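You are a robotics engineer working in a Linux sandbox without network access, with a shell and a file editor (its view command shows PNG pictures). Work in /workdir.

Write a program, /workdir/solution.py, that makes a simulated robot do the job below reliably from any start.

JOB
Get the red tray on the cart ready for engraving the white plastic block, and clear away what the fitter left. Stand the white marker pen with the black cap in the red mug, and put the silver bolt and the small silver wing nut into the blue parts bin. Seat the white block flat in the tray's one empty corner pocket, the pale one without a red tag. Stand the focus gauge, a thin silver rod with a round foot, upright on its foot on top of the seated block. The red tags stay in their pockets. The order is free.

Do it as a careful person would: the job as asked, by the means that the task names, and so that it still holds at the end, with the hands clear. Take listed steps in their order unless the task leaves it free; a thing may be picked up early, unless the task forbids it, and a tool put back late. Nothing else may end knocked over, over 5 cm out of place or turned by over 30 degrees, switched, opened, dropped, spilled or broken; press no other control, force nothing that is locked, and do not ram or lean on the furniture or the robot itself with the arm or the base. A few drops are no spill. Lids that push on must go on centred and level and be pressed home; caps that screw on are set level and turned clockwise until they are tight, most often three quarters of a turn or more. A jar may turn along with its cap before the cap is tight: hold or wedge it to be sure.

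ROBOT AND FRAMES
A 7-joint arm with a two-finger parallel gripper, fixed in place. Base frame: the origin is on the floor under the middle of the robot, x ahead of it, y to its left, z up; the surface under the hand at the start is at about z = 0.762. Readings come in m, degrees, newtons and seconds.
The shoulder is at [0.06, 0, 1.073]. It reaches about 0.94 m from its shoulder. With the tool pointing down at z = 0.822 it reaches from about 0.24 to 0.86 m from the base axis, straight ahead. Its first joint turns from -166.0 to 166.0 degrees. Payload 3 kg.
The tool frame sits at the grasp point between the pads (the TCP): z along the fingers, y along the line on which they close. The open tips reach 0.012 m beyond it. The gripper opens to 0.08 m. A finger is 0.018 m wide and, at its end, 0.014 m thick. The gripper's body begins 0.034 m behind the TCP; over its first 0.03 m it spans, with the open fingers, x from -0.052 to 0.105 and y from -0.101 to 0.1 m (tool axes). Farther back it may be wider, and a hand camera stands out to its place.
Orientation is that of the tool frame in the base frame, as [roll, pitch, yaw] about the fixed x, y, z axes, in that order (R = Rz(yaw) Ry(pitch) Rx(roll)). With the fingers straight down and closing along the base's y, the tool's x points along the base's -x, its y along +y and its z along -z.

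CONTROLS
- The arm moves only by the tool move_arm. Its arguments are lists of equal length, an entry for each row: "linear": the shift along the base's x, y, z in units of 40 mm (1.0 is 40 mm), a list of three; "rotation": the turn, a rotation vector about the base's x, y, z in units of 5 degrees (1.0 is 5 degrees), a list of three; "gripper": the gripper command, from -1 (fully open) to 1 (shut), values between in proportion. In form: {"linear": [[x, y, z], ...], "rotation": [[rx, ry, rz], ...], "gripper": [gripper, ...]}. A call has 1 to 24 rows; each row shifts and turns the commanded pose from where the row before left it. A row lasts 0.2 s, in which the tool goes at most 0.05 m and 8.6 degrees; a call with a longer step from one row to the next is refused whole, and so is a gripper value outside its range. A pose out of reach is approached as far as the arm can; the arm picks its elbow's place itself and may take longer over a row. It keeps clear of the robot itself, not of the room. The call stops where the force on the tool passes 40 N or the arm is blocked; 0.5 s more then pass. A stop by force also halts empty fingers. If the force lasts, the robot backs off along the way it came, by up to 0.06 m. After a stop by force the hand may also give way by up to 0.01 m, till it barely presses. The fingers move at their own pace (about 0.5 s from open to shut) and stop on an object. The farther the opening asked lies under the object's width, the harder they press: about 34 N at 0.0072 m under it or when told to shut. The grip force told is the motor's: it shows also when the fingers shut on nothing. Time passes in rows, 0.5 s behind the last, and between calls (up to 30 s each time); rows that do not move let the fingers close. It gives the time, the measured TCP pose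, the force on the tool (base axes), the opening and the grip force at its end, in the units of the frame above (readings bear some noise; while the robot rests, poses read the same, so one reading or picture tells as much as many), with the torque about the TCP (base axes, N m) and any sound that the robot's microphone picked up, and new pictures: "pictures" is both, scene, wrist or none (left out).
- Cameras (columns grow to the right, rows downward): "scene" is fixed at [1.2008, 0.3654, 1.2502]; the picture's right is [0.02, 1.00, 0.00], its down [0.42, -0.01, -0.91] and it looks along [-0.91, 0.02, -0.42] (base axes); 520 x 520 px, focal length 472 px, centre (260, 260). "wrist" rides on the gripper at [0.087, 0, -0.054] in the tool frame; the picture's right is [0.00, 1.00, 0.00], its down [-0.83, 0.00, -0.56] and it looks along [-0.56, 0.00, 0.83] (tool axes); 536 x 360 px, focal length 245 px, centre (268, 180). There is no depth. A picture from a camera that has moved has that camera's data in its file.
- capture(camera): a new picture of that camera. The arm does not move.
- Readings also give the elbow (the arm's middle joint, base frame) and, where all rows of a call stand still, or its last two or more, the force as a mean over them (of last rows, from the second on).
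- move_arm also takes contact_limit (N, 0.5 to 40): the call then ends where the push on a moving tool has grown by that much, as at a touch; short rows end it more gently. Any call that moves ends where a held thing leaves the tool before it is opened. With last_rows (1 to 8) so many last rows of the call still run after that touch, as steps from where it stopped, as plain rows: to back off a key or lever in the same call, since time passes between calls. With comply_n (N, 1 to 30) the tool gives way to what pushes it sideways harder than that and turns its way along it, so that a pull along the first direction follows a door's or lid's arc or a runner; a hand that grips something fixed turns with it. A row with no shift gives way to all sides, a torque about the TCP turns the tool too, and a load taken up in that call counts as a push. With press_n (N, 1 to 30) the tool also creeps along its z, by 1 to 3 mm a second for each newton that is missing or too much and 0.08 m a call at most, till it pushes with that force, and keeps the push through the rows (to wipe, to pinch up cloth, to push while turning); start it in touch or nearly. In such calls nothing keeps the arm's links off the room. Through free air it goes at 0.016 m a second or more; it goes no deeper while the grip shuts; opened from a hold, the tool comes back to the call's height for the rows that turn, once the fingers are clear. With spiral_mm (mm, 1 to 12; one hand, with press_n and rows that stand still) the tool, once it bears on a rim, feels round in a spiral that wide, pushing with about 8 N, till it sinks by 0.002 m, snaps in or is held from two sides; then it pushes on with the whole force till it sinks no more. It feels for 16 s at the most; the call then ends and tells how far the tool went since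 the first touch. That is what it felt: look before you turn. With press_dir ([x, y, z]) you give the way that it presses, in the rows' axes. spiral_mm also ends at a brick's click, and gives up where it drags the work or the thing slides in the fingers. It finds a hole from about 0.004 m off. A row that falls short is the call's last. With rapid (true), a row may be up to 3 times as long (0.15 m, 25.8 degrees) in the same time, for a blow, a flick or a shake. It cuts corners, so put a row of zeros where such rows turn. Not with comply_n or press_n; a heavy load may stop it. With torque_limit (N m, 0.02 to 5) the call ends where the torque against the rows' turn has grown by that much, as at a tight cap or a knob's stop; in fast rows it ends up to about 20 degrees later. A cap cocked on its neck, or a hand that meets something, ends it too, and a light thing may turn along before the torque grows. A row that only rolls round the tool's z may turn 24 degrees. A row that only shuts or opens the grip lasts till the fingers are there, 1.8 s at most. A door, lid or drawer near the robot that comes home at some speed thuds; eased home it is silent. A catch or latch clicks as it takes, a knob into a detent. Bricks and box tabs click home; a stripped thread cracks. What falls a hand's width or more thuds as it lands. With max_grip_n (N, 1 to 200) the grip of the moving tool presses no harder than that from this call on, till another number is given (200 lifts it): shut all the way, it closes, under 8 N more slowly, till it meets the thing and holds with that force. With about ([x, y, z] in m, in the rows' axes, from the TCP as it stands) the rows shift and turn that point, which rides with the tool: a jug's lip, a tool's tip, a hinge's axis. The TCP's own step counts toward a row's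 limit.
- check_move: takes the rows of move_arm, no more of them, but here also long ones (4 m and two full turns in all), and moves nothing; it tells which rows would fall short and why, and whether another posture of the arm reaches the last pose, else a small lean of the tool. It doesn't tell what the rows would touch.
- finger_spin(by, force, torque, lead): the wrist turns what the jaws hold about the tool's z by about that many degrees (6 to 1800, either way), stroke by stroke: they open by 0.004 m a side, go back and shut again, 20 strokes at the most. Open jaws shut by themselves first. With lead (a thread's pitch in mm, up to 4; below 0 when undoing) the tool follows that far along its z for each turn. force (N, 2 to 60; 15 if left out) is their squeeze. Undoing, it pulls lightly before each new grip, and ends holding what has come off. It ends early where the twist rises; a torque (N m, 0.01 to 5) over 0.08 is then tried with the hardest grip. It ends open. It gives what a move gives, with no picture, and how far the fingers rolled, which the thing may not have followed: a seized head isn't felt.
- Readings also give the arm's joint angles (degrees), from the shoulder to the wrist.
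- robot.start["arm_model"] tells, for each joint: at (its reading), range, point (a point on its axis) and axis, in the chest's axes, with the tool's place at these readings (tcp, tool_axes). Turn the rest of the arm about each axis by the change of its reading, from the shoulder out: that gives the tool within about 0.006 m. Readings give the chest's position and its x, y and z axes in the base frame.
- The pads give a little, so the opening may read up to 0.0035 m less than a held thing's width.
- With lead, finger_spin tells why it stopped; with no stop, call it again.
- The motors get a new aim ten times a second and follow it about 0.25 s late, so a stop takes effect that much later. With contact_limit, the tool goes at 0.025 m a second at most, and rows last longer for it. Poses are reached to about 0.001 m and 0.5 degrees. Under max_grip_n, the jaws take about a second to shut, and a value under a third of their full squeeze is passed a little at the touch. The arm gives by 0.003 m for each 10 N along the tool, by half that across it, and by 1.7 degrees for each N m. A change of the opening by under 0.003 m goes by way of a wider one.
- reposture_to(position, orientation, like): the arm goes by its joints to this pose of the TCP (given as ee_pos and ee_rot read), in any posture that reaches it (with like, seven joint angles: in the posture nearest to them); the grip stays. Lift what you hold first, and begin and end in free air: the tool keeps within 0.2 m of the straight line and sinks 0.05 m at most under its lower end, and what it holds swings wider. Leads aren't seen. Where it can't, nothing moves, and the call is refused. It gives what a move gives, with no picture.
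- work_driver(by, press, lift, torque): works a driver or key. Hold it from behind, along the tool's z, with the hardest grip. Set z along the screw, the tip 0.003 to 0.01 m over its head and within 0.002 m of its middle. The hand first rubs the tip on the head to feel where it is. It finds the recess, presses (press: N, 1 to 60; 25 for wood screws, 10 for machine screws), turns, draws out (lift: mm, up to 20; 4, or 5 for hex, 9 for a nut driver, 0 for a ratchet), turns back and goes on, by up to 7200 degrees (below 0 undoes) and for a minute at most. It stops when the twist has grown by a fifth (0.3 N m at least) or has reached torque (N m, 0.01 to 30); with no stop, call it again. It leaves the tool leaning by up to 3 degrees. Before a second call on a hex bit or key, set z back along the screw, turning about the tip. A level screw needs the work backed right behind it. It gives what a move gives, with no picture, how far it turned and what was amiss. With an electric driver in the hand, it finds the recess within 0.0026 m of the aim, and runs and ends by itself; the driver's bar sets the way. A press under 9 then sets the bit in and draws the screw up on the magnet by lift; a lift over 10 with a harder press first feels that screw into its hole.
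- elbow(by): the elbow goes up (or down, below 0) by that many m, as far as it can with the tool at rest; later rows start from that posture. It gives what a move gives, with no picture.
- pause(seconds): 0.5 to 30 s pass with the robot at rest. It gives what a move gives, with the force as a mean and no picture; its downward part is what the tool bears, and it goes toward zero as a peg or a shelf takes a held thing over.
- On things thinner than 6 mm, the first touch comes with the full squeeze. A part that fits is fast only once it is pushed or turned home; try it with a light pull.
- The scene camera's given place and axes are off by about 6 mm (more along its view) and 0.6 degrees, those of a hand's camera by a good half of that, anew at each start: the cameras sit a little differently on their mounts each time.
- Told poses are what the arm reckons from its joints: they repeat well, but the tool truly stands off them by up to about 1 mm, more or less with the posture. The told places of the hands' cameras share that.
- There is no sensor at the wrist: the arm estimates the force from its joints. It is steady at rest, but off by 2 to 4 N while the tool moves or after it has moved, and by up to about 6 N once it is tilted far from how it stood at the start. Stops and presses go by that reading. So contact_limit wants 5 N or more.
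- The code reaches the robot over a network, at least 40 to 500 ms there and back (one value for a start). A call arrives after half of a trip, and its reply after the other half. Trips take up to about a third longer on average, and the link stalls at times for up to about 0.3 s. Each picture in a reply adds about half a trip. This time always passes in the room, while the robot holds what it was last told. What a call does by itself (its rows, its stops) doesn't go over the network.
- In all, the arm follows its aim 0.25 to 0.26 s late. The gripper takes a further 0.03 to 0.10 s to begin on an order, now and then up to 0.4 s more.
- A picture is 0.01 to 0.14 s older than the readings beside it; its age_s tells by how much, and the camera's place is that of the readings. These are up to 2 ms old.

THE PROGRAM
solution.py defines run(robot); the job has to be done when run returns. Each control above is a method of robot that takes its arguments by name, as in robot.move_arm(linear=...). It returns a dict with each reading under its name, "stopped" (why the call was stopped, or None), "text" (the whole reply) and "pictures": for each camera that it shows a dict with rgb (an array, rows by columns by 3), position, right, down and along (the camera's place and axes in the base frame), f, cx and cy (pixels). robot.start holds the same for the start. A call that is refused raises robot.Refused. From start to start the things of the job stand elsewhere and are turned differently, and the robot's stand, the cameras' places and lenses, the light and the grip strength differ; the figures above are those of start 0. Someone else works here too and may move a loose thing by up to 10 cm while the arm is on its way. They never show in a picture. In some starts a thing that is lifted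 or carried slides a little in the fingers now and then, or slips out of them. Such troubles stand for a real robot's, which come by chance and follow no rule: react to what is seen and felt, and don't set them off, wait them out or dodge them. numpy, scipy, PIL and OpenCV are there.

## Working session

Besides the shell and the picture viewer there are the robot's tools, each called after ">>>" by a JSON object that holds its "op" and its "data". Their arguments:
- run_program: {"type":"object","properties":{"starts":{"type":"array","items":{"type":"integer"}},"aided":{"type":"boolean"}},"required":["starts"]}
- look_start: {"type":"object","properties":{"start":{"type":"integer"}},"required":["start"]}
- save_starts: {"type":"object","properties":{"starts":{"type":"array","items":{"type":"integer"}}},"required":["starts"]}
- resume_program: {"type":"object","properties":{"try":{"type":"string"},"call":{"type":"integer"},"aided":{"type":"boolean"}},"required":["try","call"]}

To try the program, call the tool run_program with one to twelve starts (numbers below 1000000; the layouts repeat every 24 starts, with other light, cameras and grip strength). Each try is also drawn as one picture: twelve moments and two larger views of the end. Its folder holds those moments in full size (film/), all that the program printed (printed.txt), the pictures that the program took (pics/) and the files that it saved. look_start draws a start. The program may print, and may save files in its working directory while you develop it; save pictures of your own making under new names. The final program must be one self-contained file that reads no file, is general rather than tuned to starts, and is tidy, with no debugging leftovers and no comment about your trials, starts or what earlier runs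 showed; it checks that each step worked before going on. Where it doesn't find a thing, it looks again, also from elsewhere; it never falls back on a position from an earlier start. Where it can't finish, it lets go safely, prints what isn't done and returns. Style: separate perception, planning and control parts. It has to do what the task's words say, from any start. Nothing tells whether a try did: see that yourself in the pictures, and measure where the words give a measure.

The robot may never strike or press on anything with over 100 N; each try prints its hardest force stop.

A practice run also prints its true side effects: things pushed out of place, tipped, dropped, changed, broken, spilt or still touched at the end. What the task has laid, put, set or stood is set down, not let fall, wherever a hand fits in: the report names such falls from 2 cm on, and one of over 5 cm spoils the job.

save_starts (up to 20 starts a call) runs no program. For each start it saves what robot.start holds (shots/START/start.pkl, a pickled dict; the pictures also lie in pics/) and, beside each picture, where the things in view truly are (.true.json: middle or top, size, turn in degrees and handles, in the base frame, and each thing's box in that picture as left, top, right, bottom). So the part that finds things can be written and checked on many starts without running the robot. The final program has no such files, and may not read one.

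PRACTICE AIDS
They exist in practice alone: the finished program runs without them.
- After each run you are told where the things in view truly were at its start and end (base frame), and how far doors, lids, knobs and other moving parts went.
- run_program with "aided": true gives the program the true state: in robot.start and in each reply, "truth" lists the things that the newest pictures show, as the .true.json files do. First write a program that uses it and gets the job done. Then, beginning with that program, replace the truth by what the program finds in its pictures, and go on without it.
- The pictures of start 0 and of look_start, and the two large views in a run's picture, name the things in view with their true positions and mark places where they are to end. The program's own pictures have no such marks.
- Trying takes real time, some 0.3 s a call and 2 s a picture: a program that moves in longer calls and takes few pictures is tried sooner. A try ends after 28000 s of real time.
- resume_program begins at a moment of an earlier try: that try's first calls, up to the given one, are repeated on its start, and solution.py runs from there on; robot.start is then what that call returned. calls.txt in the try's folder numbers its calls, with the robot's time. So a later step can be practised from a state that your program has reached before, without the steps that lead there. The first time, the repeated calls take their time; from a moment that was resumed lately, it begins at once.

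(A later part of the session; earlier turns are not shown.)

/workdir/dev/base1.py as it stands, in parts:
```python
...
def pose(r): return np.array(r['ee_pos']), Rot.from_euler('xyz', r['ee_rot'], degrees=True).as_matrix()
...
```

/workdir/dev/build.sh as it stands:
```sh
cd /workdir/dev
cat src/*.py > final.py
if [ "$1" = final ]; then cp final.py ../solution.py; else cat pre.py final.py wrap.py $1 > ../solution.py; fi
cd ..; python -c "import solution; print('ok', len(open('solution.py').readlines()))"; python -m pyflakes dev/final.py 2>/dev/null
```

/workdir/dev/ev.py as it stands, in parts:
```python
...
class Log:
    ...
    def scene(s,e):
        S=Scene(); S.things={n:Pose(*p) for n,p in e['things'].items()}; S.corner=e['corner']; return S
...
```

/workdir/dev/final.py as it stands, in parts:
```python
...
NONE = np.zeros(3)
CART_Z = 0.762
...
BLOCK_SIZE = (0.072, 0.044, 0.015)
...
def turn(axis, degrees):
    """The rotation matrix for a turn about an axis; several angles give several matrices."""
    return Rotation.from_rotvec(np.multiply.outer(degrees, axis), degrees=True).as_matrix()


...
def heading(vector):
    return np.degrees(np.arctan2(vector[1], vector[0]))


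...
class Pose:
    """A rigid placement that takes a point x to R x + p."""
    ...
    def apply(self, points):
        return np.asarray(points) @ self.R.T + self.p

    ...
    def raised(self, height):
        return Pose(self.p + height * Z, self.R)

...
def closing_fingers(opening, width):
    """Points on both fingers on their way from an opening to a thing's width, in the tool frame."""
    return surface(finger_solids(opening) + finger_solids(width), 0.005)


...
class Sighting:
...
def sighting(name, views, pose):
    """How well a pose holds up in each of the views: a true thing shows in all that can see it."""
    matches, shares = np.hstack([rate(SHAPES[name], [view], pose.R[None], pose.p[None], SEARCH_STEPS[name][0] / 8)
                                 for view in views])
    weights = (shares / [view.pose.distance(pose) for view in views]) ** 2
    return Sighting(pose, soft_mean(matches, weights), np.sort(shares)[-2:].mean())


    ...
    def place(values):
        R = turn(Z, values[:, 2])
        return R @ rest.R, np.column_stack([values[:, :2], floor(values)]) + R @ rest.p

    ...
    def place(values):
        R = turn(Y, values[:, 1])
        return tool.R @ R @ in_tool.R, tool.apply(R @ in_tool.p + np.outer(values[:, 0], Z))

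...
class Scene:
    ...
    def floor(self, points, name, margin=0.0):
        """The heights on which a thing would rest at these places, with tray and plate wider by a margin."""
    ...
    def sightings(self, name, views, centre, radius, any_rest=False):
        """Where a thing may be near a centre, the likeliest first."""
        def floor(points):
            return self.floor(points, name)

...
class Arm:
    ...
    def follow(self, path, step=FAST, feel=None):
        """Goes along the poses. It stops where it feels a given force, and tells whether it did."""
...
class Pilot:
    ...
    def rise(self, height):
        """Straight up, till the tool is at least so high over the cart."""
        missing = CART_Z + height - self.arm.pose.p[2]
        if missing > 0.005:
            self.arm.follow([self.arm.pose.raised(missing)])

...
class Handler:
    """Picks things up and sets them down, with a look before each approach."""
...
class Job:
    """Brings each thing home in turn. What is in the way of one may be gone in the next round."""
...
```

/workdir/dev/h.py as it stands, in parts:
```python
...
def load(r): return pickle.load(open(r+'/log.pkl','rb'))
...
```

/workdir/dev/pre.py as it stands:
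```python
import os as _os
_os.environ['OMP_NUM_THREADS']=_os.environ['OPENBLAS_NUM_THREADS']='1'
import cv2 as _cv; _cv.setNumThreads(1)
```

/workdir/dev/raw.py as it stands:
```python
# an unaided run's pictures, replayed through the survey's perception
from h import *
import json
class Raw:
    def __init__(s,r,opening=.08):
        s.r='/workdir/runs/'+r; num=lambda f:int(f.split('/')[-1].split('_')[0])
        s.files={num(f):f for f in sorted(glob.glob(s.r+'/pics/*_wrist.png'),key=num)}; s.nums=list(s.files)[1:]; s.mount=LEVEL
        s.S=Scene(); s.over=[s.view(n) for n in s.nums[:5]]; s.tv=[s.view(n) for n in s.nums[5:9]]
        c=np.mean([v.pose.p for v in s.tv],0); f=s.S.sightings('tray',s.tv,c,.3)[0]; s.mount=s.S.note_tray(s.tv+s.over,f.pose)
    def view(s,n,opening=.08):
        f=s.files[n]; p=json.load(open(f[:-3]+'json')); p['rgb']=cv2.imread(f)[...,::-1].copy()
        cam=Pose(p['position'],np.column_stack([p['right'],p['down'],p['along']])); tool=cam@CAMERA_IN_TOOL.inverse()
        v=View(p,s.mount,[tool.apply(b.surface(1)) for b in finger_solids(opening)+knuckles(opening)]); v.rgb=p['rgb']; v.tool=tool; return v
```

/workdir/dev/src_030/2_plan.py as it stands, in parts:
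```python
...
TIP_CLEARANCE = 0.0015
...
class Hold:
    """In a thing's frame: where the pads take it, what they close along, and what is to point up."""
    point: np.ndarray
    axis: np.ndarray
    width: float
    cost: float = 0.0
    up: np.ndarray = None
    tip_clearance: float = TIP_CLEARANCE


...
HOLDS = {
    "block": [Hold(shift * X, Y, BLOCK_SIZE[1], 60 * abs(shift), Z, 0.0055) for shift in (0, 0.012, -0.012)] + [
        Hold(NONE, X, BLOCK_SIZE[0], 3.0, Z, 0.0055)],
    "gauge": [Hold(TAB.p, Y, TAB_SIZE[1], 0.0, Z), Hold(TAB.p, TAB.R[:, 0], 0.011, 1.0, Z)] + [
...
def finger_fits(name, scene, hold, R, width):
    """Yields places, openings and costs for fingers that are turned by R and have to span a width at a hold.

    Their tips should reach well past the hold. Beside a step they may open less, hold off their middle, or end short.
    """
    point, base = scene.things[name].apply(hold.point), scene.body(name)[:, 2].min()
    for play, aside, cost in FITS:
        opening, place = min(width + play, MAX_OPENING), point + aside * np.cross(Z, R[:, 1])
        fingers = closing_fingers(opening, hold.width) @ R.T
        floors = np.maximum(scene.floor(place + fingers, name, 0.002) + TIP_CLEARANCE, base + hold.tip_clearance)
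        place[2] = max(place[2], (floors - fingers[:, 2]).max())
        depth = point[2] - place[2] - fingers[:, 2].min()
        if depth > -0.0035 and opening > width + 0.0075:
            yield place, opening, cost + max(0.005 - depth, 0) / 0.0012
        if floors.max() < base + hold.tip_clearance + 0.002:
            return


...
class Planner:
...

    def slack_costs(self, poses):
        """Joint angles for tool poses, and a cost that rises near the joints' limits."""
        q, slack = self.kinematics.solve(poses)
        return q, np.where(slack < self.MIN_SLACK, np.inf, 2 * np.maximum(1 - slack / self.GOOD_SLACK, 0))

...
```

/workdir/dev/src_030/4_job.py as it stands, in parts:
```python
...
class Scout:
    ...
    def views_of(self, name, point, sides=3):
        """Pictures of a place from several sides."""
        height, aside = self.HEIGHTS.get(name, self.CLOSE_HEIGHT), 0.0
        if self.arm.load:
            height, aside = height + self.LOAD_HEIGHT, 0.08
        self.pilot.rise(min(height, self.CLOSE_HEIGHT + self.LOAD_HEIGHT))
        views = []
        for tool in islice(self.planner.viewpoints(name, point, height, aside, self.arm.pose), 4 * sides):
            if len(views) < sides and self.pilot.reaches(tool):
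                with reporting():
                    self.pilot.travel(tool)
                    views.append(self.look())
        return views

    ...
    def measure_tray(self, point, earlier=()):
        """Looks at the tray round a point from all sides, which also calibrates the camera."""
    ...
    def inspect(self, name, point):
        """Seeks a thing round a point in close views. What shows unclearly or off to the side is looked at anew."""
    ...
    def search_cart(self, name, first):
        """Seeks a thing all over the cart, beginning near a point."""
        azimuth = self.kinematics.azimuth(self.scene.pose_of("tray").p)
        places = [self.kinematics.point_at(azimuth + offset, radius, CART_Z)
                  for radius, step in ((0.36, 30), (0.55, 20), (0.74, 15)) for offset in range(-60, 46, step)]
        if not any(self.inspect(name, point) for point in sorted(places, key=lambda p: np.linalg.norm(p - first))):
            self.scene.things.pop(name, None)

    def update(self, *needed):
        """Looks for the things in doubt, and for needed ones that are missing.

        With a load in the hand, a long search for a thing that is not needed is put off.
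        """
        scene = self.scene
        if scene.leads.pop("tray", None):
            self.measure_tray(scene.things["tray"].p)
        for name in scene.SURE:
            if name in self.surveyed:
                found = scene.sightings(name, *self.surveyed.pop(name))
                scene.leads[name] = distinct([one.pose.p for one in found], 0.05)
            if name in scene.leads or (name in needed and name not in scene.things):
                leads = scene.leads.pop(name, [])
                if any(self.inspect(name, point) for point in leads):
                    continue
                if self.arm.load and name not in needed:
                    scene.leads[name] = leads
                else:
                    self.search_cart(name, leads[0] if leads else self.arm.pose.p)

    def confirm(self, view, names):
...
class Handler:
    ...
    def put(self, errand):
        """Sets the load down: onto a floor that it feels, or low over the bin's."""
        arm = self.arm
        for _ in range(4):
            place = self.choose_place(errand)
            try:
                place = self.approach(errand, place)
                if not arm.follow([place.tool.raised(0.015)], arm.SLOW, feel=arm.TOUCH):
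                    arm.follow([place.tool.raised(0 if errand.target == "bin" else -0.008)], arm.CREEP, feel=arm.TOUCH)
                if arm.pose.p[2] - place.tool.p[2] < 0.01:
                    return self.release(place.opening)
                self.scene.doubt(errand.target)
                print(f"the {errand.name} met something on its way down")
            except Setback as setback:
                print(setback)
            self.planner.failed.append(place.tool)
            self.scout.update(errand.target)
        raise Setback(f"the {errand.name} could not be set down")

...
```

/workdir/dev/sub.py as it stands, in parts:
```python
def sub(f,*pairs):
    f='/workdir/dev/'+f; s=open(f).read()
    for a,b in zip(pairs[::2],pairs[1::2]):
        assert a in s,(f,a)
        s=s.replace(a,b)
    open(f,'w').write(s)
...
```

```bash
cd /workdir/dev; export OMP_NUM_THREADS=1 OPENBLAS_NUM_THREADS=1; python - <<'E'
import json,glob
seen=set()
for f in glob.glob('/workdir/shots/*/pics/*.true.json')[:30]:
    d=json.load(open(f))
    for t in (d if isinstance(d,list) else d.get('things',d)):
        if isinstance(t,dict) and ('tag' in t['name'] or 'tray' in t['name']):
            k=(t['name'],tuple(t.get('size',())),tuple(t.get('foot_top_z',())))
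            if k not in seen: seen.add(k); print(k)
E
cat src/1b_view.py | sed -n 150,326p; cat h.py | head -30
```

```text
('red tray corner pocket', (0.077, 0.049), ())
('red tag blank', (0.074, 0.046, 0.003), (0.766, 0.769))
('red tray', (0.345, 0.257, 0.007), (0.762, 0.769))
    by_direction, by_colour = groups(abs(shape.edges[::every, 1]).argmax(1)), groups(shape.colours)
    matched, edges_seen = np.zeros((2, len(p), by_direction.shape[1]))
    coloured, spots_seen = np.zeros((2, len(p), by_colour.shape[1]))
    share = np.zeros(len(p))
    for view in views:
        rows = np.flatnonzero(view.faces(p, shape.size))
        if not len(rows):
            continue
        R_seen, p_seen = (view.pose.R.T @ R[rows]).astype(np.float32), view.pose.local(p[rows]).astype(np.float32)
        nearness = np.minimum(0.09 / (p_seen ** 2).sum(1), 2)[:, None]
        edges, colours = view.blurred(shape.edge_kind, miss, p_seen)

        points, normals, weights = trace(shape.edges[::every], R_seen, p_seen)
        at, in_sight = view.locate(points)
        seen = weights * in_sight
        share[rows] = np.maximum(share[rows], seen.sum(1) / (weights.sum(1) + 1e-9))
        seen *= nearness
        matched[rows] += (np.maximum((edges.take(at) * normals.conj() ** 2).real, 0) * seen) @ by_direction
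        edges_seen[rows] += seen @ by_direction

        points, _, weights = trace(shape.spots, R_seen, p_seen)
        at, in_sight = view.locate(points)
        seen = weights * in_sight * nearness
        coloured[rows] += (colours.take(at * colours.shape[2] + shape.colours) * seen) @ by_colour / 255
        spots_seen[rows] += seen @ by_colour
    colour = ((coloured + 0.05) / (spots_seen + 0.1)).prod(1) ** (1 / min(by_colour.shape[1], 1.5))
    return soft_mean(matched / (edges_seen + 0.1), edges_seen) * (0.15 + 0.85 * colour), share


def merit(match, share):
    return match * (0.3 + 0.7 * share)


def nudge(values):
    return Pose(values[:3], Rotation.from_rotvec(values[3:6], degrees=True).as_matrix())


def fit(shape, views, seen_from, spread, spans):
    """The values, of about the given spread, for which seen_from(view, values) lays a shape on its edges."""
    x, probes = np.zeros(len(spread)), np.vstack([np.zeros(len(spread)), 0.01 * np.eye(len(spread))])
    for span in np.repeat(spans, 2):
        misses = []
        for view in views:
            poses = [seen_from(view, values) for values in (x + probes) * spread]
            edges, normals, found = view.find_edges(shape, poses[0], span)
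            points = trace(shape.edges, np.array([pose.R for pose in poses]), np.array([pose.p for pose in poses]))[0]
            misses.append(((view.pixels(points) - edges) * normals.conj()).real[:, found] / (0.4 * span))
        misses = np.hstack(misses)
        slopes, step = (misses[1:] - misses[0]) / 0.01, np.zeros(len(x))
        for _ in range(4):
            weighted = slopes / (1 + (misses[0] + step @ slopes) ** 2)
            step = -np.linalg.solve(weighted @ slopes.T + np.eye(len(x)), weighted @ misses[0] + x)
        x += step
    return x * spread


def refine(shape, views, pose, frame, spread, spans=(2.5, 1.5)):
    """The pose, shifted along and turned about the axes of a frame till it fits the views."""
    def moved(values):
        return frame @ nudge(values) @ frame.inverse() @ pose
    return moved(fit(shape, views, lambda view, values: view.pose.inverse() @ moved(values), np.array(spread), spans))


def narrow_down(shape, views, place, grid, steps):
    """The best few poses: rates place(values) on a grid, then on ever finer ones round the best."""
    def merits_of(values, miss, every):
        return np.concatenate([merit(*rate(shape, views, *place(part), miss, every))
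                               for part in np.array_split(values, len(values) // (400 * every) + 1)])

    steps = np.array(steps, float)
    merits = merits_of(grid, 0.5 * steps[0], every=3)
    apart, moves = 1.6 * steps, np.array(list(product((-1, 0, 1), repeat=len(steps))))
    for keep in (60, 25, 10, 4):
        best = []
        for i in np.argsort(-merits)[:30 * keep]:
            if len(best) < keep and not (abs(grid[best] - grid[i]) < apart).all(1).any():
                best.append(i)
        if keep == 4:
            return [Pose(p, R) for R, p in zip(*place(grid[best]))]
        steps = steps / 2
        grid = (grid[best, None] + moves * steps).reshape(-1, len(steps))
        merits = merits_of(grid, 0.6 * steps[0], every=1)


@dataclass
class Sighting:
    pose: Pose
    match: float
    share: float

    @property
    def score(self):
        return merit(self.match, self.share)


def sighting(name, views, pose):
    """How well a pose holds up in each of the views: a true thing shows in all that can see it."""
    matches, shares = np.hstack([rate(SHAPES[name], [view], pose.R[None], pose.p[None], SEARCH_STEPS[name][0] / 8)
                                 for view in views])
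    weights = (shares / [view.pose.distance(pose) for view in views]) ** 2
    return Sighting(pose, soft_mean(matches, weights), np.sort(shares)[-2:].mean())


SEARCH_STEPS = dict(tray=(0.03, 7.5), plate=(0.016, 7.5), bin=(0.02, 10), mug=(0.014, 30), block=(0.009, 15),
                    gauge=(0.006, 15), pen=(0.009, 9), bolt=(0.006, 12), nut=(0.005, 20))
HALF_TURN_ALIKE = ("tray", "plate", "block", "nut")
MAIN_COLOURS = dict(block=PALE, pen=PALE, gauge=METAL, bolt=METAL, nut=METAL)

# How far a fit may shift and turn a thing: on its floor, propped up on something, and between the pads.
SLIDING = (0.003, 0.003, 1e-5, 1e-3, 1e-3, 5)
PROPPED = (0.003, 0.003, 0.003, 5, 5, 5)
PIVOTING = (0.0015, 0.0005, 0.002, 0.3, 2, 0.3)
WIDE_SPANS = (4, 2.5, 1.5)


def hinted(name, views, points):
    """Which of the points show enough of a thing's main colour to be worth a closer search."""
    if name not in MAIN_COLOURS:
        return np.ones(len(points), bool)
    hints, looks = np.zeros((2, len(points)))
    for view in views:
        seen = view.pose.local(points)
        at, in_sight = view.locate(seen)
        colours = view.blurred(SHAPES[name].edge_kind, SEARCH_STEPS[name][0], seen)[1]
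        hints += colours[..., MAIN_COLOURS[name]].take(at) * in_sight / 255
        looks += in_sight
    return hints > 0.12 * looks


def search(name, views, centre, radius, floor, rest):
    """The best few sightings of a thing in one way of resting, within a radius. floor(points) gives heights."""
    shape, (step, turn_step) = SHAPES[name], SEARCH_STEPS[name]

    def place(values):
        R = turn(Z, values[:, 2])
        return R @ rest.R, np.column_stack([values[:, :2], floor(values)]) + R @ rest.p

    ticks = np.arange(-radius, radius + step / 2, step)
    places = np.array([(x, y, 0) for x in ticks for y in ticks if np.hypot(x, y) <= radius]) + centre * (1, 1, 0)
    places = places[hinted(name, views, places + np.outer(floor(places) + rest.p[2], Z))]
    if not views or not len(places):
        return []
    yaws = np.arange(0, 180 if name in HALF_TURN_ALIKE and abs(rest.R[2, 2]) > 0.99 else 360, turn_step)
    grid = (places[:, None] + np.outer(yaws, Z)).reshape(-1, 3)
    return [sighting(name, views, refine(shape, views, pose, Pose(pose.p), SLIDING))
            for pose in narrow_down(shape, views, place, grid, (step, step, turn_step))]


def find_in_hand(name, view, tool, in_tool):
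    """Where a held thing is now, in the tool frame: it may have slid out a little, and pivoted between the pads."""
    def place(values):
        R = turn(Y, values[:, 1])
        return tool.R @ R @ in_tool.R, tool.apply(R @ in_tool.p + np.outer(values[:, 0], Z))

    def slide_and_pivot(found):
        moved = tool.inverse() @ found.pose @ in_tool.inverse()
        return np.array([moved.p[2], np.degrees(np.arcsin(moved.R[0, 2]))])

    def likelihood(found):
        return found.score / (1 + np.sum((slide_and_pivot(found) / (0.02, 25)) ** 2))

    shape, grid = SHAPES[name], np.array(list(product(np.arange(-0.004, 0.013, 0.002), range(-36, 37, 3))))
    found = [sighting(name, [view], refine(shape, [view], pose, tool, PIVOTING, WIDE_SPANS))
             for pose in [tool @ in_tool] + narrow_down(shape, [view], place, grid, (0.002, 3))]
    change = slide_and_pivot(max(found, key=likelihood))
    slide, pivot = change * (abs(change) > (0.002, 2.5))
    return Pose(slide * Z, turn(Y, pivot)) @ in_tool


def calibrate(views, tray, pocket):
    """How the wrist camera truly sits on its mount, and the tray's pose, from several views of the tray."""
    def seen_from(view, values):
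        return (view.told @ nudge(values[:6])).inverse() @ tray @ nudge(values[6:])

    spread = np.array([0.004] * 3 + [0.5] * 3 + [0.01, 0.01, 1e-4, 0.01, 0.01, 2])
    values = fit(tray_shape(pocket), views, seen_from, spread, (9, 5, 2.5, 1.5))
    return nudge(values[:6]), tray @ nudge(values[6:])
import sys,glob,pickle,time,os
sys.path.insert(0,'/workdir/dev')
from m import mont
for _f in sorted(glob.glob('/workdir/dev/src/[0-3]*.py')): exec(compile(open(_f).read(),_f,'exec'))
cv2.setNumThreads(1)
np.set_printoptions(suppress=True,linewidth=200)
NAMES={'marker pen':'pen','red mug':'mug','bolt':'bolt','parts bin':'bin','wing nut':'nut','white plastic block':'block','focus gauge':'gauge','red tray corner pocket':'pocket'}
MID=dict(bin=(0,0,.0625),mug=(.0195,0,.0485),block=(0,0,0),gauge=(0,0,.036),pen=(0,0,0),bolt=(0,0,.0015),nut=(0,0,.0095),tray=(0,0,0.0035))
def truths(lst): return {NAMES[x['name']]:x for x in lst if x['name'] in NAMES}
def true_pose(n,x):
    R=turn(Z,x['yaw'])@RESTS[n][0].R
    return Pose(np.array(x['centre'])-R@MID[n],R)
def true_tray(t): return Pose(t['top'],turn(Z,t['yaw']))@Pose((-0.124,0.094,-0.004))
def draw(img,view,shape,pose,k=1,col=(0,255,0)):
    q=view.pose.inverse()@pose; P,N,F=(a[0] for a in trace(shape.edges,q.R[None],q.p[None])); u=view.pixels(P)
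    for a,f in zip(u,F):
        if f and abs(a)<3000: cv2.circle(img,(int(round((a.real+.5)*k-.5)),int(round((a.imag+.5)*k-.5))),1,col,-1)
    return img
def crop(view,shape,pose,size=260,more=()):
    q=view.pose.inverse()@pose; P,N,F=(a[0] for a in trace(shape.edges,q.R[None],q.p[None])); u=view.pixels(P)
    c=complex((u.real.min()+u.real.max())/2,(u.imag.min()+u.imag.max())/2); h=min(max(np.ptp(u.real),np.ptp(u.imag))*.65+6,260); k=size/(2*h)
    A=np.array([[k,0,size/2-k*c.real],[0,k,size/2-k*c.imag]]); im=cv2.warpAffine(view.rgb,A,(size,size),flags=cv2.INTER_CUBIC)
    for sh,po,col in((shape,pose,(0,255,0)),)+tuple(more):
        q=view.pose.inverse()@po; P,N,F=(a[0] for a in trace(sh.edges,q.R[None],q.p[None])); u=view.pixels(P)
        for a in u[F>0]:
            a=(a-c)*k+size/2*(1+1j)
            if abs(a)<3000: cv2.circle(im,(int(round(a.real)),int(round(a.imag))),1,col,-1)
    return im
def covers(e):
    tool=Pose(*e['tool']); return [tool.apply(b.surface(1))for b in finger_solids(e['opening'])]+[tool.apply(Box((0,s*(e['opening']/2+.02),-.04),(.03,.035,.02)).surface(1)) for s in(-1,1)]
```

```bash
cd /workdir/dev; export OMP_NUM_THREADS=1 OPENBLAS_NUM_THREADS=1; cat > t.py <<'E'
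from raw import *
R=Raw('030_start165'); S=R.S; print(S.things['tray'].p, R.nums[:10])
tray=S.things['tray']; sh=np.array([.06,0,1.07]); az=heading(tray.p-sh); mid=np.append(sh[:2]+.45*turn(Z,az)[:2,0],CART_Z)
for f in S.sightings('bin',R.over,mid,.5): print(f.pose.p.round(3),round(heading(f.pose.R[:,0])),round(f.match,2),round(f.share,2),round(f.score,2))
T=Pose((.367,-.214,.762),turn(Z,112))
for v in R.over:
    s=sighting('bin',[v],T); print(round(s.match,2),round(s.share,2))
print(sighting('bin',R.over,T).score)
for ns in ([64,71,78],[85,91,97]):
    V=[R.view(n) for n in ns]
    print([ (v.pose.p+v.pose.R[:,2]*(CART_Z-v.pose.p[2])/v.pose.R[2,2]).round(2) for v in V])
E
python t.py; sed -n 1,70p ../runs/030_start165/calls.txt | tr '\n' ';'
```

```text
[0.73146906 0.11193401 0.76208186] [7, 11, 16, 22, 29, 36, 42, 48, 55, 64]
[ 0.364 -0.215  0.762] 112 0.74 0.88 0.68
[ 0.363 -0.216  0.762] -67 0.47 0.87 0.43
[ 0.397 -0.201  0.762] -69 0.26 0.91 0.24
[ 0.379 -0.164  0.762] -157 0.21 0.82 0.18
-0.0 0.0
0.7 0.38
0.55 0.5
0.82 0.98
0.79 0.77
0.7052657683190668
[array([0.79, 0.12, 0.76]), array([0.79, 0.12, 0.76]), array([0.78, 0.12, 0.76])]
[array([0.73, 0.31, 0.76]), array([0.73, 0.3 , 0.76]), array([0.74, 0.31, 0.76])]
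1 1.2 s pause;2 1.6 s capture;3 3.0 s check_move;4 5.6 s move_arm;5 7.0 s pause;6 7.4 s capture;7 8.1 s check_move;8 10.4 s move_arm;9 11.7 s pause;10 12.1 s capture;11 12.8 s check_move;12 15.0 s move_arm;13 16.4 s pause;14 16.9 s capture;15 17.5 s check_move;16 19.8 s move_arm;17 21.0 s elbow;18 22.4 s pause;19 22.8 s capture;20 23.4 s check_move;21 25.7 s move_arm;22 26.9 s elbow;23 28.4 s pause;24 28.8 s capture;25 31.8 s check_move;26 32.1 s check_move;27 35.8 s move_arm;28 37.0 s elbow;29 38.4 s pause;30 38.8 s capture;31 39.5 s check_move;32 39.9 s check_move;33 43.5 s move_arm;34 44.9 s pause;35 45.3 s capture;36 45.9 s check_move;37 46.3 s check_move;38 50.0 s move_arm;39 51.4 s pause;40 51.8 s capture;41 52.4 s check_move;42 52.8 s check_move;43 55.8 s move_arm;44 57.0 s elbow;45 58.5 s pause;46 58.8 s capture;47 64.1 s move_arm;48 65.4 s move_arm;49 65.8 s check_move;50 66.2 s check_move;51 69.9 s move_arm;52 71.2 s pause;53 71.6 s capture;54 72.3 s check_move;55 72.7 s check_move;56 76.4 s move_arm;57 77.5 s elbow;58 79.0 s pause;59 79.3 s capture;60 80.0 s check_move;61 80.4 s check_move;62 84.1 s move_arm;63 85.5 s elbow;64 86.8 s pause;65 87.2 s capture;66 88.4 s check_move;67 88.8 s check_move;68 90.9 s move_arm;69 92.1 s elbow;70 93.5 s pause;
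```

```bash
cd /workdir/dev; export OMP_NUM_THREADS=1 OPENBLAS_NUM_THREADS=1; cat sub.py; cat > t.py <<'E'
from sub import *
sub('src/2_plan.py',
'''    up: np.ndarray = None
    tip_clearance: float = TIP_CLEARANCE
''','''    up: np.ndarray = None
''',
'''60 * abs(shift), Z, 0.0055) for shift in (0, 0.012, -0.012)] + [
        Hold(NONE, X, BLOCK_SIZE[0], 3.0, Z, 0.0055)],''','''60 * abs(shift), Z) for shift in (0, 0.012, -0.012)] + [
        Hold(NONE, X, BLOCK_SIZE[0], 3.0, Z)],''',
'''        floors = np.maximum(scene.floor(place + fingers, name, 0.002) + TIP_CLEARANCE, base + hold.tip_clearance)
        place[2] = max(place[2], (floors - fingers[:, 2]).max())
''','''        floors = np.maximum(scene.floor(place + fingers, name, 0.002), base)
        place[2] = max(place[2], (floors - fingers[:, 2]).max() + TIP_CLEARANCE)
''',
'''        if floors.max() < base + hold.tip_clearance + 0.002:
''','''        if floors.max() < base + 0.002:
''',
'''    def slack_costs(self, poses):
''','''    def lowest(self, place):
        """Where feeling for the floor ends: a little past a place, or with the fingertips just clear of the floor."""
        fingers = place.tool.apply(closing_fingers(place.opening, place.load.width))
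        room = (fingers[:, 2] - self.scene.floor(fingers, place.load.name)).min()
        return place.tool.raised(max(0.0005 - room, -0.008))

    def slack_costs(self, poses):
''')
sub('src/4_job.py',
'''        height, aside = self.HEIGHTS.get(name, self.CLOSE_HEIGHT), 0.0
        if self.arm.load:
            height, aside = height + self.LOAD_HEIGHT, 0.08
        self.pilot.rise(min(height, self.CLOSE_HEIGHT + self.LOAD_HEIGHT))
        views = []
''','''        higher, aside = (self.LOAD_HEIGHT, 0.08) if self.arm.load else (0.0, 0.0)
        height, views = self.HEIGHTS.get(name, self.CLOSE_HEIGHT) + higher, []
        self.pilot.rise(self.CLOSE_HEIGHT + higher)
''',
'''        if scene.leads.pop("tray", None):
            self.measure_tray(scene.things["tray"].p)
''','''        if "tray" in scene.leads:
            self.measure_tray(scene.leads.pop("tray")[0])
''',
'''                leads = scene.leads.pop(name, [])
                if any(self.inspect(name, point) for point in leads):
                    continue
                if self.arm.load and name not in needed:
                    scene.leads[name] = leads
                else:
                    self.search_cart(name, leads[0] if leads else self.arm.pose.p)
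''','''                leads = scene.leads.setdefault(name, [])
                if not any(self.inspect(name, point) for point in leads):
                    if self.arm.load and name not in needed:
                        continue
                    self.search_cart(name, leads[0] if leads else self.arm.pose.p)
                del scene.leads[name]
''',
'''                if not arm.follow([place.tool.raised(0.015)], arm.SLOW, feel=arm.TOUCH):
                    arm.follow([place.tool.raised(0 if errand.target == "bin" else -0.008)], arm.CREEP, feel=arm.TOUCH)
''','''                end = place.tool if errand.target == "bin" else self.planner.lowest(place)
                if not arm.follow([place.tool.raised(0.015)], arm.SLOW, feel=arm.TOUCH):
                    arm.follow([end], arm.CREEP, feel=arm.TOUCH)
''')
E
python t.py; awk 'length>120 {print FILENAME": "FNR}' src/*.py; timeout 500 python plan_test.py 0 | tail -30
```

```text
def sub(f,*pairs):
    f='/workdir/dev/'+f; s=open(f).read()
    for a,b in zip(pairs[::2],pairs[1::2]):
        assert a in s,(f,a)
        s=s.replace(a,b)
    open(f,'w').write(s)
def between(f,a,b,new):
    f='/workdir/dev/'+f; s=open(f).read(); i=s.index(a); j=s.index(b,i) if b else len(s); open(f,'w').write(s[:i]+new+s[j:])
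 0 | bolt k0 w9 o31 x-9 t10>20 z0.800 | nut k0 w37 o59 x-0 t-10>20 z0.800 | pen k0 w18 o40 x47 t33>-39 z0.885 | block k0 w72 o80 x0 t0>0 z0.780 | gauge k0 w7 o29 x-5 t0>0 z0.842 7.0s
 2 | bolt k0 w9 o31 x-9 t10>20 z0.800 | nut k0 w37 o59 x0 t-18>20 z0.800 | pen k0 w18 o40 x47 t33>-39 z0.885 | block k0 w44 o66 x12 t18>18 z0.782 | gauge k0 w7 o29 x-5 t0>0 z0.842 6.1s
 4 | bolt k0 w9 o31 x-9 t10>20 z0.800 | nut k0 w37 o59 x0 t0>20 z0.800 | pen k0 w18 o40 x47 t-25>47 z0.885 | block k0 w44 o66 x0 t0>0 z0.780 | gauge k0 w7 o29 x-5 t18>18 z0.842 7.5s
 6 | bolt k0 w9 o31 x-9 t10>20 z0.800 | nut k0 w37 o59 x0 t0>20 z0.800 | pen k0 w18 o40 x-47 t33>-39 z0.885 | block k0 w44 o66 x0 t0>0 z0.780 | gauge k0 w7 o29 x-5 t25>25 z0.842 5.8s
 8 | bolt k0 w9 o31 x-9 t10>20 z0.800 | nut k0 w37 o59 x-0 t10>20 z0.800 | pen k0 w18 o40 x-47 t33>-39 z0.885 | block k0 w44 o66 x0 t18>18 z0.782 | gauge k0 w7 o29 x-5 t0>0 z0.842 6.8s
10 | bolt k0 w9 o31 x-9 t10>20 z0.800 | nut k0 w37 o59 x0 t0>20 z0.800 | pen k0 w18 o40 x-47 t33>-39 z0.885 | block k0 w44 o66 x0 t10>10 z0.781 | gauge k0 w7 o29 x-5 t0>0 z0.842 5.8s
12 | bolt k0 w9 o31 x-9 t10>20 z0.800 | nut k0 w37 o59 x0 t0>20 z0.800 | pen k0 w18 o40 x-47 t33>-39 z0.885 | block k0 w44 o66 x0 t0>0 z0.780 | gauge k0 w7 o29 x-5 t0>0 z0.842 7.1s
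14 | bolt k0 w9 o31 x-9 t10>20 z0.800 | nut k0 w37 o59 x0 t0>20 z0.800 | pen k0 w18 o40 x-47 t33>-39 z0.885 | block k0 w44 o66 x-0 t10>10 z0.781 | gauge k0 w7 o29 x-5 t0>0 z0.842 6.8s
16 | bolt k0 w9 o31 x-9 t10>20 z0.800 | nut k0 w37 o59 x0 t-10>20 z0.800 | pen k0 w18 o40 x-47 t33>-39 z0.885 | block k0 w72 o80 x-0 t-10>-10 z0.781 | gauge k0 w7 o29 x-5 t0>0 z0.842 7.4s
18 | bolt k0 w9 o31 x-9 t10>20 z0.800 | nut k0 w37 o59 x-0 t-10>20 z0.800 | pen k0 w18 o40 x47 t33>-39 z0.885 | block k0 w44 o66 x0 t0>0 z0.780 | gauge k0 w7 o29 x-5 t0>0 z0.842 5.4s
20 | bolt k0 w9 o31 x-9 t10>20 z0.800 | nut k0 w37 o59 x0 t0>20 z0.800 | pen k0 w18 o40 x-47 t25>-47 z0.885 | block k0 w44 o66 x0 t0>0 z0.780 | gauge k0 w7 o29 x-5 t0>0 z0.842 7.6s
22 | bolt k0 w9 o31 x-9 t10>20 z0.800 | nut k0 w37 o59 x0 t0>20 z0.800 | pen k0 w18 o40 x-47 t33>-39 z0.885 | block k0 w44 o66 x0 t0>0 z0.780 | gauge k0 w7 o29 x-5 t0>0 z0.842 7.8s
```

```bash
cd /workdir/dev; cat > hook_block.py <<'E'
Job.STEPS={n:n for n in('block','gauge')}
_rel=Handler.release
def _r2(s,o):
    r=s.arm.robot.capture(camera='wrist'); t={x['name']:x for x in r['truth']}; p=s.arm.robot.pause(seconds=.5)
    if s.arm.load.name=='block' and 'white plastic block' in t: print(f"[rel z{t['white plastic block']['foot_top_z'][0]*1000:.0f} tcp{s.arm.pose.p[2]*1000:.1f} F{p['force'][2]:.0f}]",end='')
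    return _rel(s,o)
Handler.release=_r2
E
sh build.sh hook_block.py
```

```text
ok 1922
```

>>> {"op": "run_program", "data": {"starts": [0,16,2,23,161,165], "aided": true}}

```text
start 0: the program ran to its end; ended at 379 s after 312 calls; force stops 0; side effects: none; picture: runs/035_start0/film.png
truly, at the start (base frame, m): marker pen middle [0.367, 0.562, 0.778], turned -45.0 degrees; red mug middle [0.016, 0.56, 0.811], turned 24.0 degrees; bolt middle [0.621, 0.566, 0.778], turned -45.0 degrees; parts bin middle [0.446, 0.1, 0.824], turned 33.0 degrees; wing nut middle [0.486, 0.705, 0.779], turned -45.0 degrees; white plastic block middle [0.361, 0.298, 0.769], turned 43.0 degrees; red tray corner pocket top [0.54, 0.445, 0.766], turned -42.0 degrees; focus gauge middle [0.213, 0.308, 0.798], turned -21.0 degrees; nut middle [0.455, 0.17, 0.77], turned 171.0 degrees; nut middle [0.431, 0.153, 0.77], turned 132.0 degrees; nut middle [0.405, 0.135, 0.77], turned 143.0 degrees; nut middle [0.421, 0.111, 0.77], turned 138.0 degrees; nut middle [0.382, 0.118, 0.77], turned 154.0 degrees; red tag blank middle [0.478, 0.499, 0.768], turned -42.0 degrees; nut middle [0.395, 0.092, 0.77], turned 171.0 degrees; red tag blank middle [0.576, 0.486, 0.768], turned -42.0 degrees
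truly, at the end (base frame, m): marker pen middle [0.368, 0.562, 0.778], turned -45.0 degrees; bolt middle [0.621, 0.566, 0.778], turned -45.0 degrees; parts bin middle [0.446, 0.1, 0.824], turned 33.0 degrees; wing nut middle [0.486, 0.705, 0.779], turned -45.0 degrees; white plastic block middle [0.541, 0.445, 0.773], turned -41.0 degrees; red tray corner pocket top [0.54, 0.445, 0.766], turned -41.0 degrees; focus gauge middle [0.54, 0.445, 0.817], turned -15.0 degrees; red tag blank middle [0.478, 0.5, 0.768], turned -41.0 degrees; red tag blank middle [0.578, 0.488, 0.768], turned -41.0 degrees; red tag blank middle [0.515, 0.541, 0.768], turned -41.0 degrees; red tag blank middle [0.628, 0.544, 0.768], turned -41.0 degrees; red tag blank middle [0.416, 0.554, 0.768], turned -41.0 degrees; red tray middle [0.509, 0.597, 0.765], turned -41.0 degrees; red tag blank middle [0.566, 0.598, 0.768], turned -41.0 degrees; red tag blank middle [0.453, 0.595, 0.768], turned -41.0 degrees; red tag blank middle [0.664, 0.585, 0.768], turned -41.0 degrees
pocket [ 1.  -0.3 -0.1] <bin 0.77 e3><mug 0.36 e2><plate 0.72 e?><block 0.71 e2><pen 0.67 e3><gauge 0.46 e1><bolt 0.45 e2><nut 0.44 e1>
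PICK block w72 o80 c6.6 p0 !!MOVED block 88mm!![doubt block e89]the block may have been moved
<block 0.78 e1><block 0.77 e1>
PICK block w44 o66 c1.4 p0 g43.5 (hand block d0.0 a0.0 e1>1)[rel z768 tcp782.0 F1]<block 0.83 e1>
PICK gauge w7 o29 c2.7 p0 g7.5 (hand gauge d0.0 a0.0 e2>2)<gauge 0.36 e2>All done.
pics 55 cpu 40 MB 357

start 16: the program ran to its end; ended at 352 s after 324 calls; force stops 0; side effects: none; picture: runs/035_start16/film.png
truly, at the start (base frame, m): marker pen middle [0.657, 0.187, 0.778], turned -90.0 degrees; red mug middle [0.339, 0.263, 0.811], turned -117.0 degrees; bolt middle [0.839, 0.011, 0.778], turned -90.0 degrees; parts bin middle [0.531, -0.303, 0.824], turned -21.0 degrees; wing nut middle [0.842, 0.205, 0.779], turned -90.0 degrees; white plastic block middle [0.56, -0.125, 0.769], turned 4.0 degrees; red tray corner pocket top [0.696, -0.017, 0.766], turned -87.0 degrees; focus gauge middle [0.548, 0.096, 0.798], turned 167.0 degrees
truly, at the end (base frame, m): marker pen middle [0.657, 0.187, 0.778], turned -90.0 degrees; red mug middle [0.339, 0.263, 0.811], turned -117.0 degrees; bolt middle [0.839, 0.011, 0.778], turned -90.0 degrees; parts bin middle [0.531, -0.303, 0.824], turned -21.0 degrees; wing nut middle [0.842, 0.205, 0.779], turned -90.0 degrees; white plastic block middle [0.697, -0.017, 0.773], turned 94.0 degrees; red tray corner pocket top [0.696, -0.017, 0.766], turned -87.0 degrees; focus gauge middle [0.699, -0.018, 0.817], turned 164.0 degrees; red tag blank middle [0.691, 0.065, 0.768], turned -87.0 degrees; red tag blank middle [0.751, -0.014, 0.768], turned -87.0 degrees; red tag blank middle [0.746, 0.068, 0.768], turned -87.0 degrees; red tag blank middle [0.686, 0.147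, 0.768], turned -87.0 degrees; red tag blank middle [0.828, -0.009, 0.768], turned -87.0 degrees; red tray middle [0.782, 0.112, 0.765], turned -87.0 degrees; red tag blank middle [0.823, 0.073, 0.768], turned -87.0 degrees; red tag blank middle [0.741, 0.151, 0.768], turned -87.0 degrees
pocket [ 0.  -0.2  0.1] <bin 0.73 e2><mug 0.31 e1><plate 0.70 e?><block 0.63 e1><pen 0.69 e2><gauge 0.55 e1><bolt 0.30 e1><nut 0.38 e1>
PICK block w72 o80 c6.7 p-10 g71.4 (open 71.4>0.0 in row 4:)the block slipped out of the fingers
<block 0.64 e1><gauge 0.55 e1>
PICK block w72 o80 c6.1 p-10 g71.4 (hand block d0.0 a0.0 e1>1)[rel z769 tcp783.4 F-0]<block 0.80 e1>
PICK gauge w7 o29 c1.6 p0 g7.5 (hand gauge d0.0 a0.0 e2>2)<gauge 0.41 e1>All done.
pics 55 cpu 42 MB 353

start 2: the program ran to its end; ended at 339 s after 297 calls; force stops 0; side effects: none; picture: runs/035_start2/film.png
truly, at the start (base frame, m): marker pen middle [0.332, 0.597, 0.778], turned -45.0 degrees; red mug middle [0.128, 0.637, 0.811], turned -137.0 degrees; bolt middle [0.586, 0.601, 0.778], turned -45.0 degrees; parts bin middle [0.67, 0.133, 0.824], turned 34.0 degrees; wing nut middle [0.451, 0.74, 0.779], turned -45.0 degrees; white plastic block middle [0.363, 0.456, 0.769], turned -9.0 degrees; red tray corner pocket top [0.504, 0.48, 0.766], turned -42.0 degrees; focus gauge middle [0.328, 0.386, 0.798], turned 74.0 degrees; nut middle [0.628, 0.167, 0.77], turned 144.0 degrees; nut middle [0.655, 0.186, 0.77], turned 133.0 degrees; nut middle [0.645, 0.144, 0.77], turned 138.0 degrees; nut middle [0.678, 0.203, 0.77], turned 172.0 degrees
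truly, at the end (base frame, m): marker pen middle [0.332, 0.597, 0.778], turned -45.0 degrees; red mug middle [0.128, 0.637, 0.811], turned -137.0 degrees; bolt middle [0.586, 0.601, 0.778], turned -45.0 degrees; parts bin middle [0.67, 0.133, 0.824], turned 34.0 degrees; wing nut middle [0.451, 0.74, 0.779], turned -45.0 degrees; white plastic block middle [0.504, 0.48, 0.773], turned 139.0 degrees; red tray corner pocket top [0.504, 0.48, 0.766], turned -41.0 degrees; focus gauge middle [0.503, 0.479, 0.817], turned 75.0 degrees; red tag blank middle [0.542, 0.523, 0.768], turned -41.0 degrees; red tag blank middle [0.592, 0.579, 0.768], turned -42.0 degrees; red tag blank middle [0.479, 0.576, 0.768], turned -41.0 degrees; red tag blank middle [0.443, 0.535, 0.768], turned -41.0 degrees; red tag blank middle [0.53, 0.634, 0.768], turned -41.0 degrees; red tag blank middle [0.628, 0.62, 0.768], turned -41.0 degrees; red tray middle [0.474, 0.632, 0.765], turned -41.0 degrees; red tag blank middle [0.567, 0.675, 0.768], turned -41.0 degrees
pocket [ 0.2  0.1 -0. ] <bin 0.77 e3><mug 0.28 e1><plate 0.67 e?><block 0.73 e1><pen 0.63 e1><gauge 0.44 e1><bolt 0.41 e1><nut 0.42 e1>
PICK block w44 o66 c3.5 p-18 g43.5 (hand block d0.0 a0.0 e1>1)[doubt gauge e1]the gauge may have been moved
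<gauge 0.50 e2>(hand block d0.0 a0.0 e1>1)[rel z768 tcp783.5 F1]<block 0.74 e1>
PICK gauge w7 o29 c2.0 p0 g7.6 (hand gauge d0.0 a0.0 e1>1)<gauge 0.33 e1>All done.
pics 52 cpu 37 MB 353

start 23: the program ran to its end; ended at 330 s after 277 calls; force stops 0; side effects: none; picture: runs/035_start23/film.png
truly, at the start (base frame, m): marker pen middle [0.707, 0.188, 0.778], turned -90.0 degrees; red mug middle [0.453, 0.471, 0.811], turned -55.0 degrees; bolt middle [0.889, 0.011, 0.778], turned -90.0 degrees; parts bin middle [0.531, -0.344, 0.824], turned -40.0 degrees; wing nut middle [0.892, 0.205, 0.779], turned -90.0 degrees; white plastic block middle [0.454, 0.035, 0.769], turned -111.0 degrees; red tray corner pocket top [0.746, -0.017, 0.766], turned -87.0 degrees; focus gauge middle [0.522, -0.121, 0.798], turned 133.0 degrees
truly, at the end (base frame, m): marker pen middle [0.707, 0.188, 0.778], turned -90.0 degrees; red mug middle [0.453, 0.471, 0.811], turned -55.0 degrees; bolt middle [0.889, 0.011, 0.778], turned -90.0 degrees; parts bin middle [0.531, -0.344, 0.824], turned -40.0 degrees; wing nut middle [0.892, 0.205, 0.779], turned -90.0 degrees; white plastic block middle [0.746, -0.018, 0.773], turned -87.0 degrees; red tray corner pocket top [0.746, -0.017, 0.766], turned -86.0 degrees; focus gauge middle [0.745, -0.016, 0.817], turned 135.0 degrees; red tag blank middle [0.803, -0.014, 0.768], turned -87.0 degrees; red tag blank middle [0.741, 0.065, 0.768], turned -86.0 degrees; red tag blank middle [0.796, 0.068, 0.768], turned -86.0 degrees; red tag blank middle [0.878, -0.009, 0.768], turned -87.0 degrees; red tag blank middle [0.873, 0.073, 0.768], turned -86.0 degrees; red tray middle [0.832, 0.112, 0.765], turned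 -86.0 degrees; red tag blank middle [0.933, -0.006, 0.768], turned -86.0 degrees; red tag blank middle [0.736, 0.147, 0.768], turned -86.0 degrees
pocket [ 0.4 -0.9  0.1] <bin 0.77 e2><mug 0.44 e1><plate 0.70 e?><block 0.75 e1><pen 0.73 e2><gauge 0.56 e1><bolt 0.41 e2><nut 0.47 e1>
PICK block w44 o66 c3.8 p0 g43.5 (hand block d0.0 a0.0 e1>1)[rel z768 tcp781.6 F-2]<block 0.79 e1>
PICK gauge w7 o29 c2.1 p0 g7.7 (hand gauge d2.7 a2.5 e1>1)<gauge 0.42 e1>All done.
pics 47 cpu 36 MB 354

start 161: the program ran to its end; ended at 383 s after 364 calls; force stops 0; side effects: none; picture: runs/035_start161/film.png
truly, at the start (base frame, m): marker pen middle [0.332, 0.597, 0.778], turned -45.0 degrees; red mug middle [0.353, 0.442, 0.811], turned 95.0 degrees; bolt middle [0.586, 0.601, 0.778], turned -45.0 degrees; parts bin middle [0.617, 0.141, 0.824], turned 110.0 degrees; wing nut middle [0.451, 0.74, 0.779], turned -45.0 degrees; white plastic block middle [0.478, 0.339, 0.769], turned 73.0 degrees; red tray corner pocket top [0.504, 0.48, 0.766], turned -42.0 degrees; focus gauge middle [0.304, 0.255, 0.798], turned 7.0 degrees
truly, at the end (base frame, m): marker pen middle [0.332, 0.597, 0.778], turned -45.0 degrees; red mug middle [0.272, 0.467, 0.811], turned 97.0 degrees; bolt middle [0.586, 0.601, 0.778], turned -45.0 degrees; parts bin middle [0.617, 0.141, 0.824], turned 110.0 degrees; wing nut middle [0.451, 0.74, 0.779], turned -45.0 degrees; white plastic block middle [0.502, 0.48, 0.773], turned 138.0 degrees; red tray corner pocket top [0.504, 0.48, 0.766], turned -41.0 degrees; focus gauge middle [0.496, 0.481, 0.817], turned -165.0 degrees; red tag blank middle [0.541, 0.521, 0.768], turned -41.0 degrees; red tag blank middle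 [0.443, 0.535, 0.768], turned -41.0 degrees; red tag blank middle [0.479, 0.576, 0.768], turned -41.0 degrees; red tag blank middle [0.592, 0.579, 0.768], turned -42.0 degrees; red tag blank middle [0.53, 0.634, 0.768], turned -41.0 degrees; red tray middle [0.474, 0.632, 0.765], turned -41.0 degrees; red tag blank middle [0.628, 0.62, 0.768], turned -41.0 degrees; red tag blank middle [0.381, 0.589, 0.768], turned -41.0 degrees
pocket [-0.1 -0.6  0. ] <bin 0.70 e2><mug 0.35 e1><plate 0.69 e?><block 0.74 e1>!!MOVED mug 85mm!!<pen 0.66 e1><gauge 0.47 e1><bolt 0.44 e1><nut 0.42 e1>
PICK block w44 o66 c4.1 p-18 [doubt mug e84]the mug may have been moved
<mug 0.35 e2><mug 0.37 e1>
PICK block w44 o66 c2.2 p0 g43.6 (hand block d0.0 a0.0 e2>2)[rel z766 tcp783.8 F1]<block 0.77 e1>
PICK gauge w7 o29 c2.3 p0 g7.5 (open 7.5>0.0 in row 7:)the gauge slipped out of the fingers
<gauge 0.31 e2 t98><gauge 0.38 e1 t98>
PICK gauge w11 o51 c12.1 p40 g11.2 (hand gauge d5.1 a4.8 e5>6)<gauge 0.41 e1>All done.
pics 62 cpu 41 MB 357

start 165: the program ran to its end; ended at 387 s after 273 calls; force stops 0; side effects: none; picture: runs/035_start165/film.png
truly, at the start (base frame, m): marker pen middle [0.607, 0.187, 0.778], turned -90.0 degrees; red mug middle [0.367, 0.337, 0.811], turned -90.0 degrees; bolt middle [0.789, 0.011, 0.778], turned -90.0 degrees; parts bin middle [0.367, -0.214, 0.824], turned 112.0 degrees; wing nut middle [0.792, 0.205, 0.779], turned -90.0 degrees; white plastic block middle [0.438, 0.012, 0.769], turned -170.0 degrees; red tray corner pocket top [0.646, -0.017, 0.766], turned -87.0 degrees; focus gauge middle [0.446, 0.146, 0.798], turned 110.0 degrees
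truly, at the end (base frame, m): marker pen middle [0.607, 0.187, 0.778], turned -90.0 degrees; red mug middle [0.367, 0.337, 0.811], turned -90.0 degrees; bolt middle [0.789, 0.011, 0.778], turned -90.0 degrees; parts bin middle [0.367, -0.214, 0.824], turned 112.0 degrees; wing nut middle [0.792, 0.205, 0.779], turned -90.0 degrees; white plastic block middle [0.646, -0.016, 0.773], turned -86.0 degrees; red tray corner pocket top [0.646, -0.017, 0.766], turned -87.0 degrees; focus gauge middle [0.645, -0.017, 0.817], turned 105.0 degrees; red tag blank middle [0.701, -0.014, 0.768], turned -86.0 degrees; red tag blank middle [0.641, 0.065, 0.768], turned -87.0 degrees; red tag blank middle [0.696, 0.068, 0.768], turned -87.0 degrees; red tag blank middle [0.778, -0.009, 0.768], turned -87.0 degrees; red tag blank middle [0.773, 0.073, 0.768], turned -87.0 degrees; red tray middle [0.732, 0.112, 0.765], turned -87.0 degrees; red tag blank middle [0.833, -0.006, 0.768], turned -87.0 degrees; red tag blank middle [0.636, 0.147, 0.768], turned -87.0 degrees
pocket [-0.7 -0.7  0.1] <bin 0.71 e1><mug 0.48 e1><plate 0.72 e?><block 0.78 e1><pen 0.68 e1><gauge 0.57 e1><bolt 0.45 e1><nut 0.50 e1>
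PICK block w44 o66 c4.2 p0 g43.6 (hand block d0.0 a0.0 e1>1)[rel z767 tcp781.7 F0]<block 0.82 e1>
PICK gauge w7 o29 c1.8 p0 g7.5 (hand gauge d0.0 a0.0 e0>0)<gauge 0.44 e1>All done.
pics 47 cpu 37 MB 360
```

```bash
cd /workdir/dev; export OMP_NUM_THREADS=1 OPENBLAS_NUM_THREADS=1; cat > t.py <<'E'
from sub import *
sub('src/2_plan.py','max(0.0005 - room, -0.008)','max(TIP_CLEARANCE - room, -0.008)')
sub('src/4_job.py','"""Sets the load down: onto a floor that it feels, or low over the bin\'s."""','"""Sets the load down: onto a floor that it feels, or as low over it as the hand can go."""')
E
python t.py; sh build.sh final; rm -rf src_036; cp -r src src_036; cat src/*.py | cmp - ../solution.py && echo same; awk 'length>120' ../solution.py | wc -l; md5sum ../solution.py
```

```text
ok 1824
same
0
24b534a8d3305d71d61c541f20b41513  ../solution.py
```

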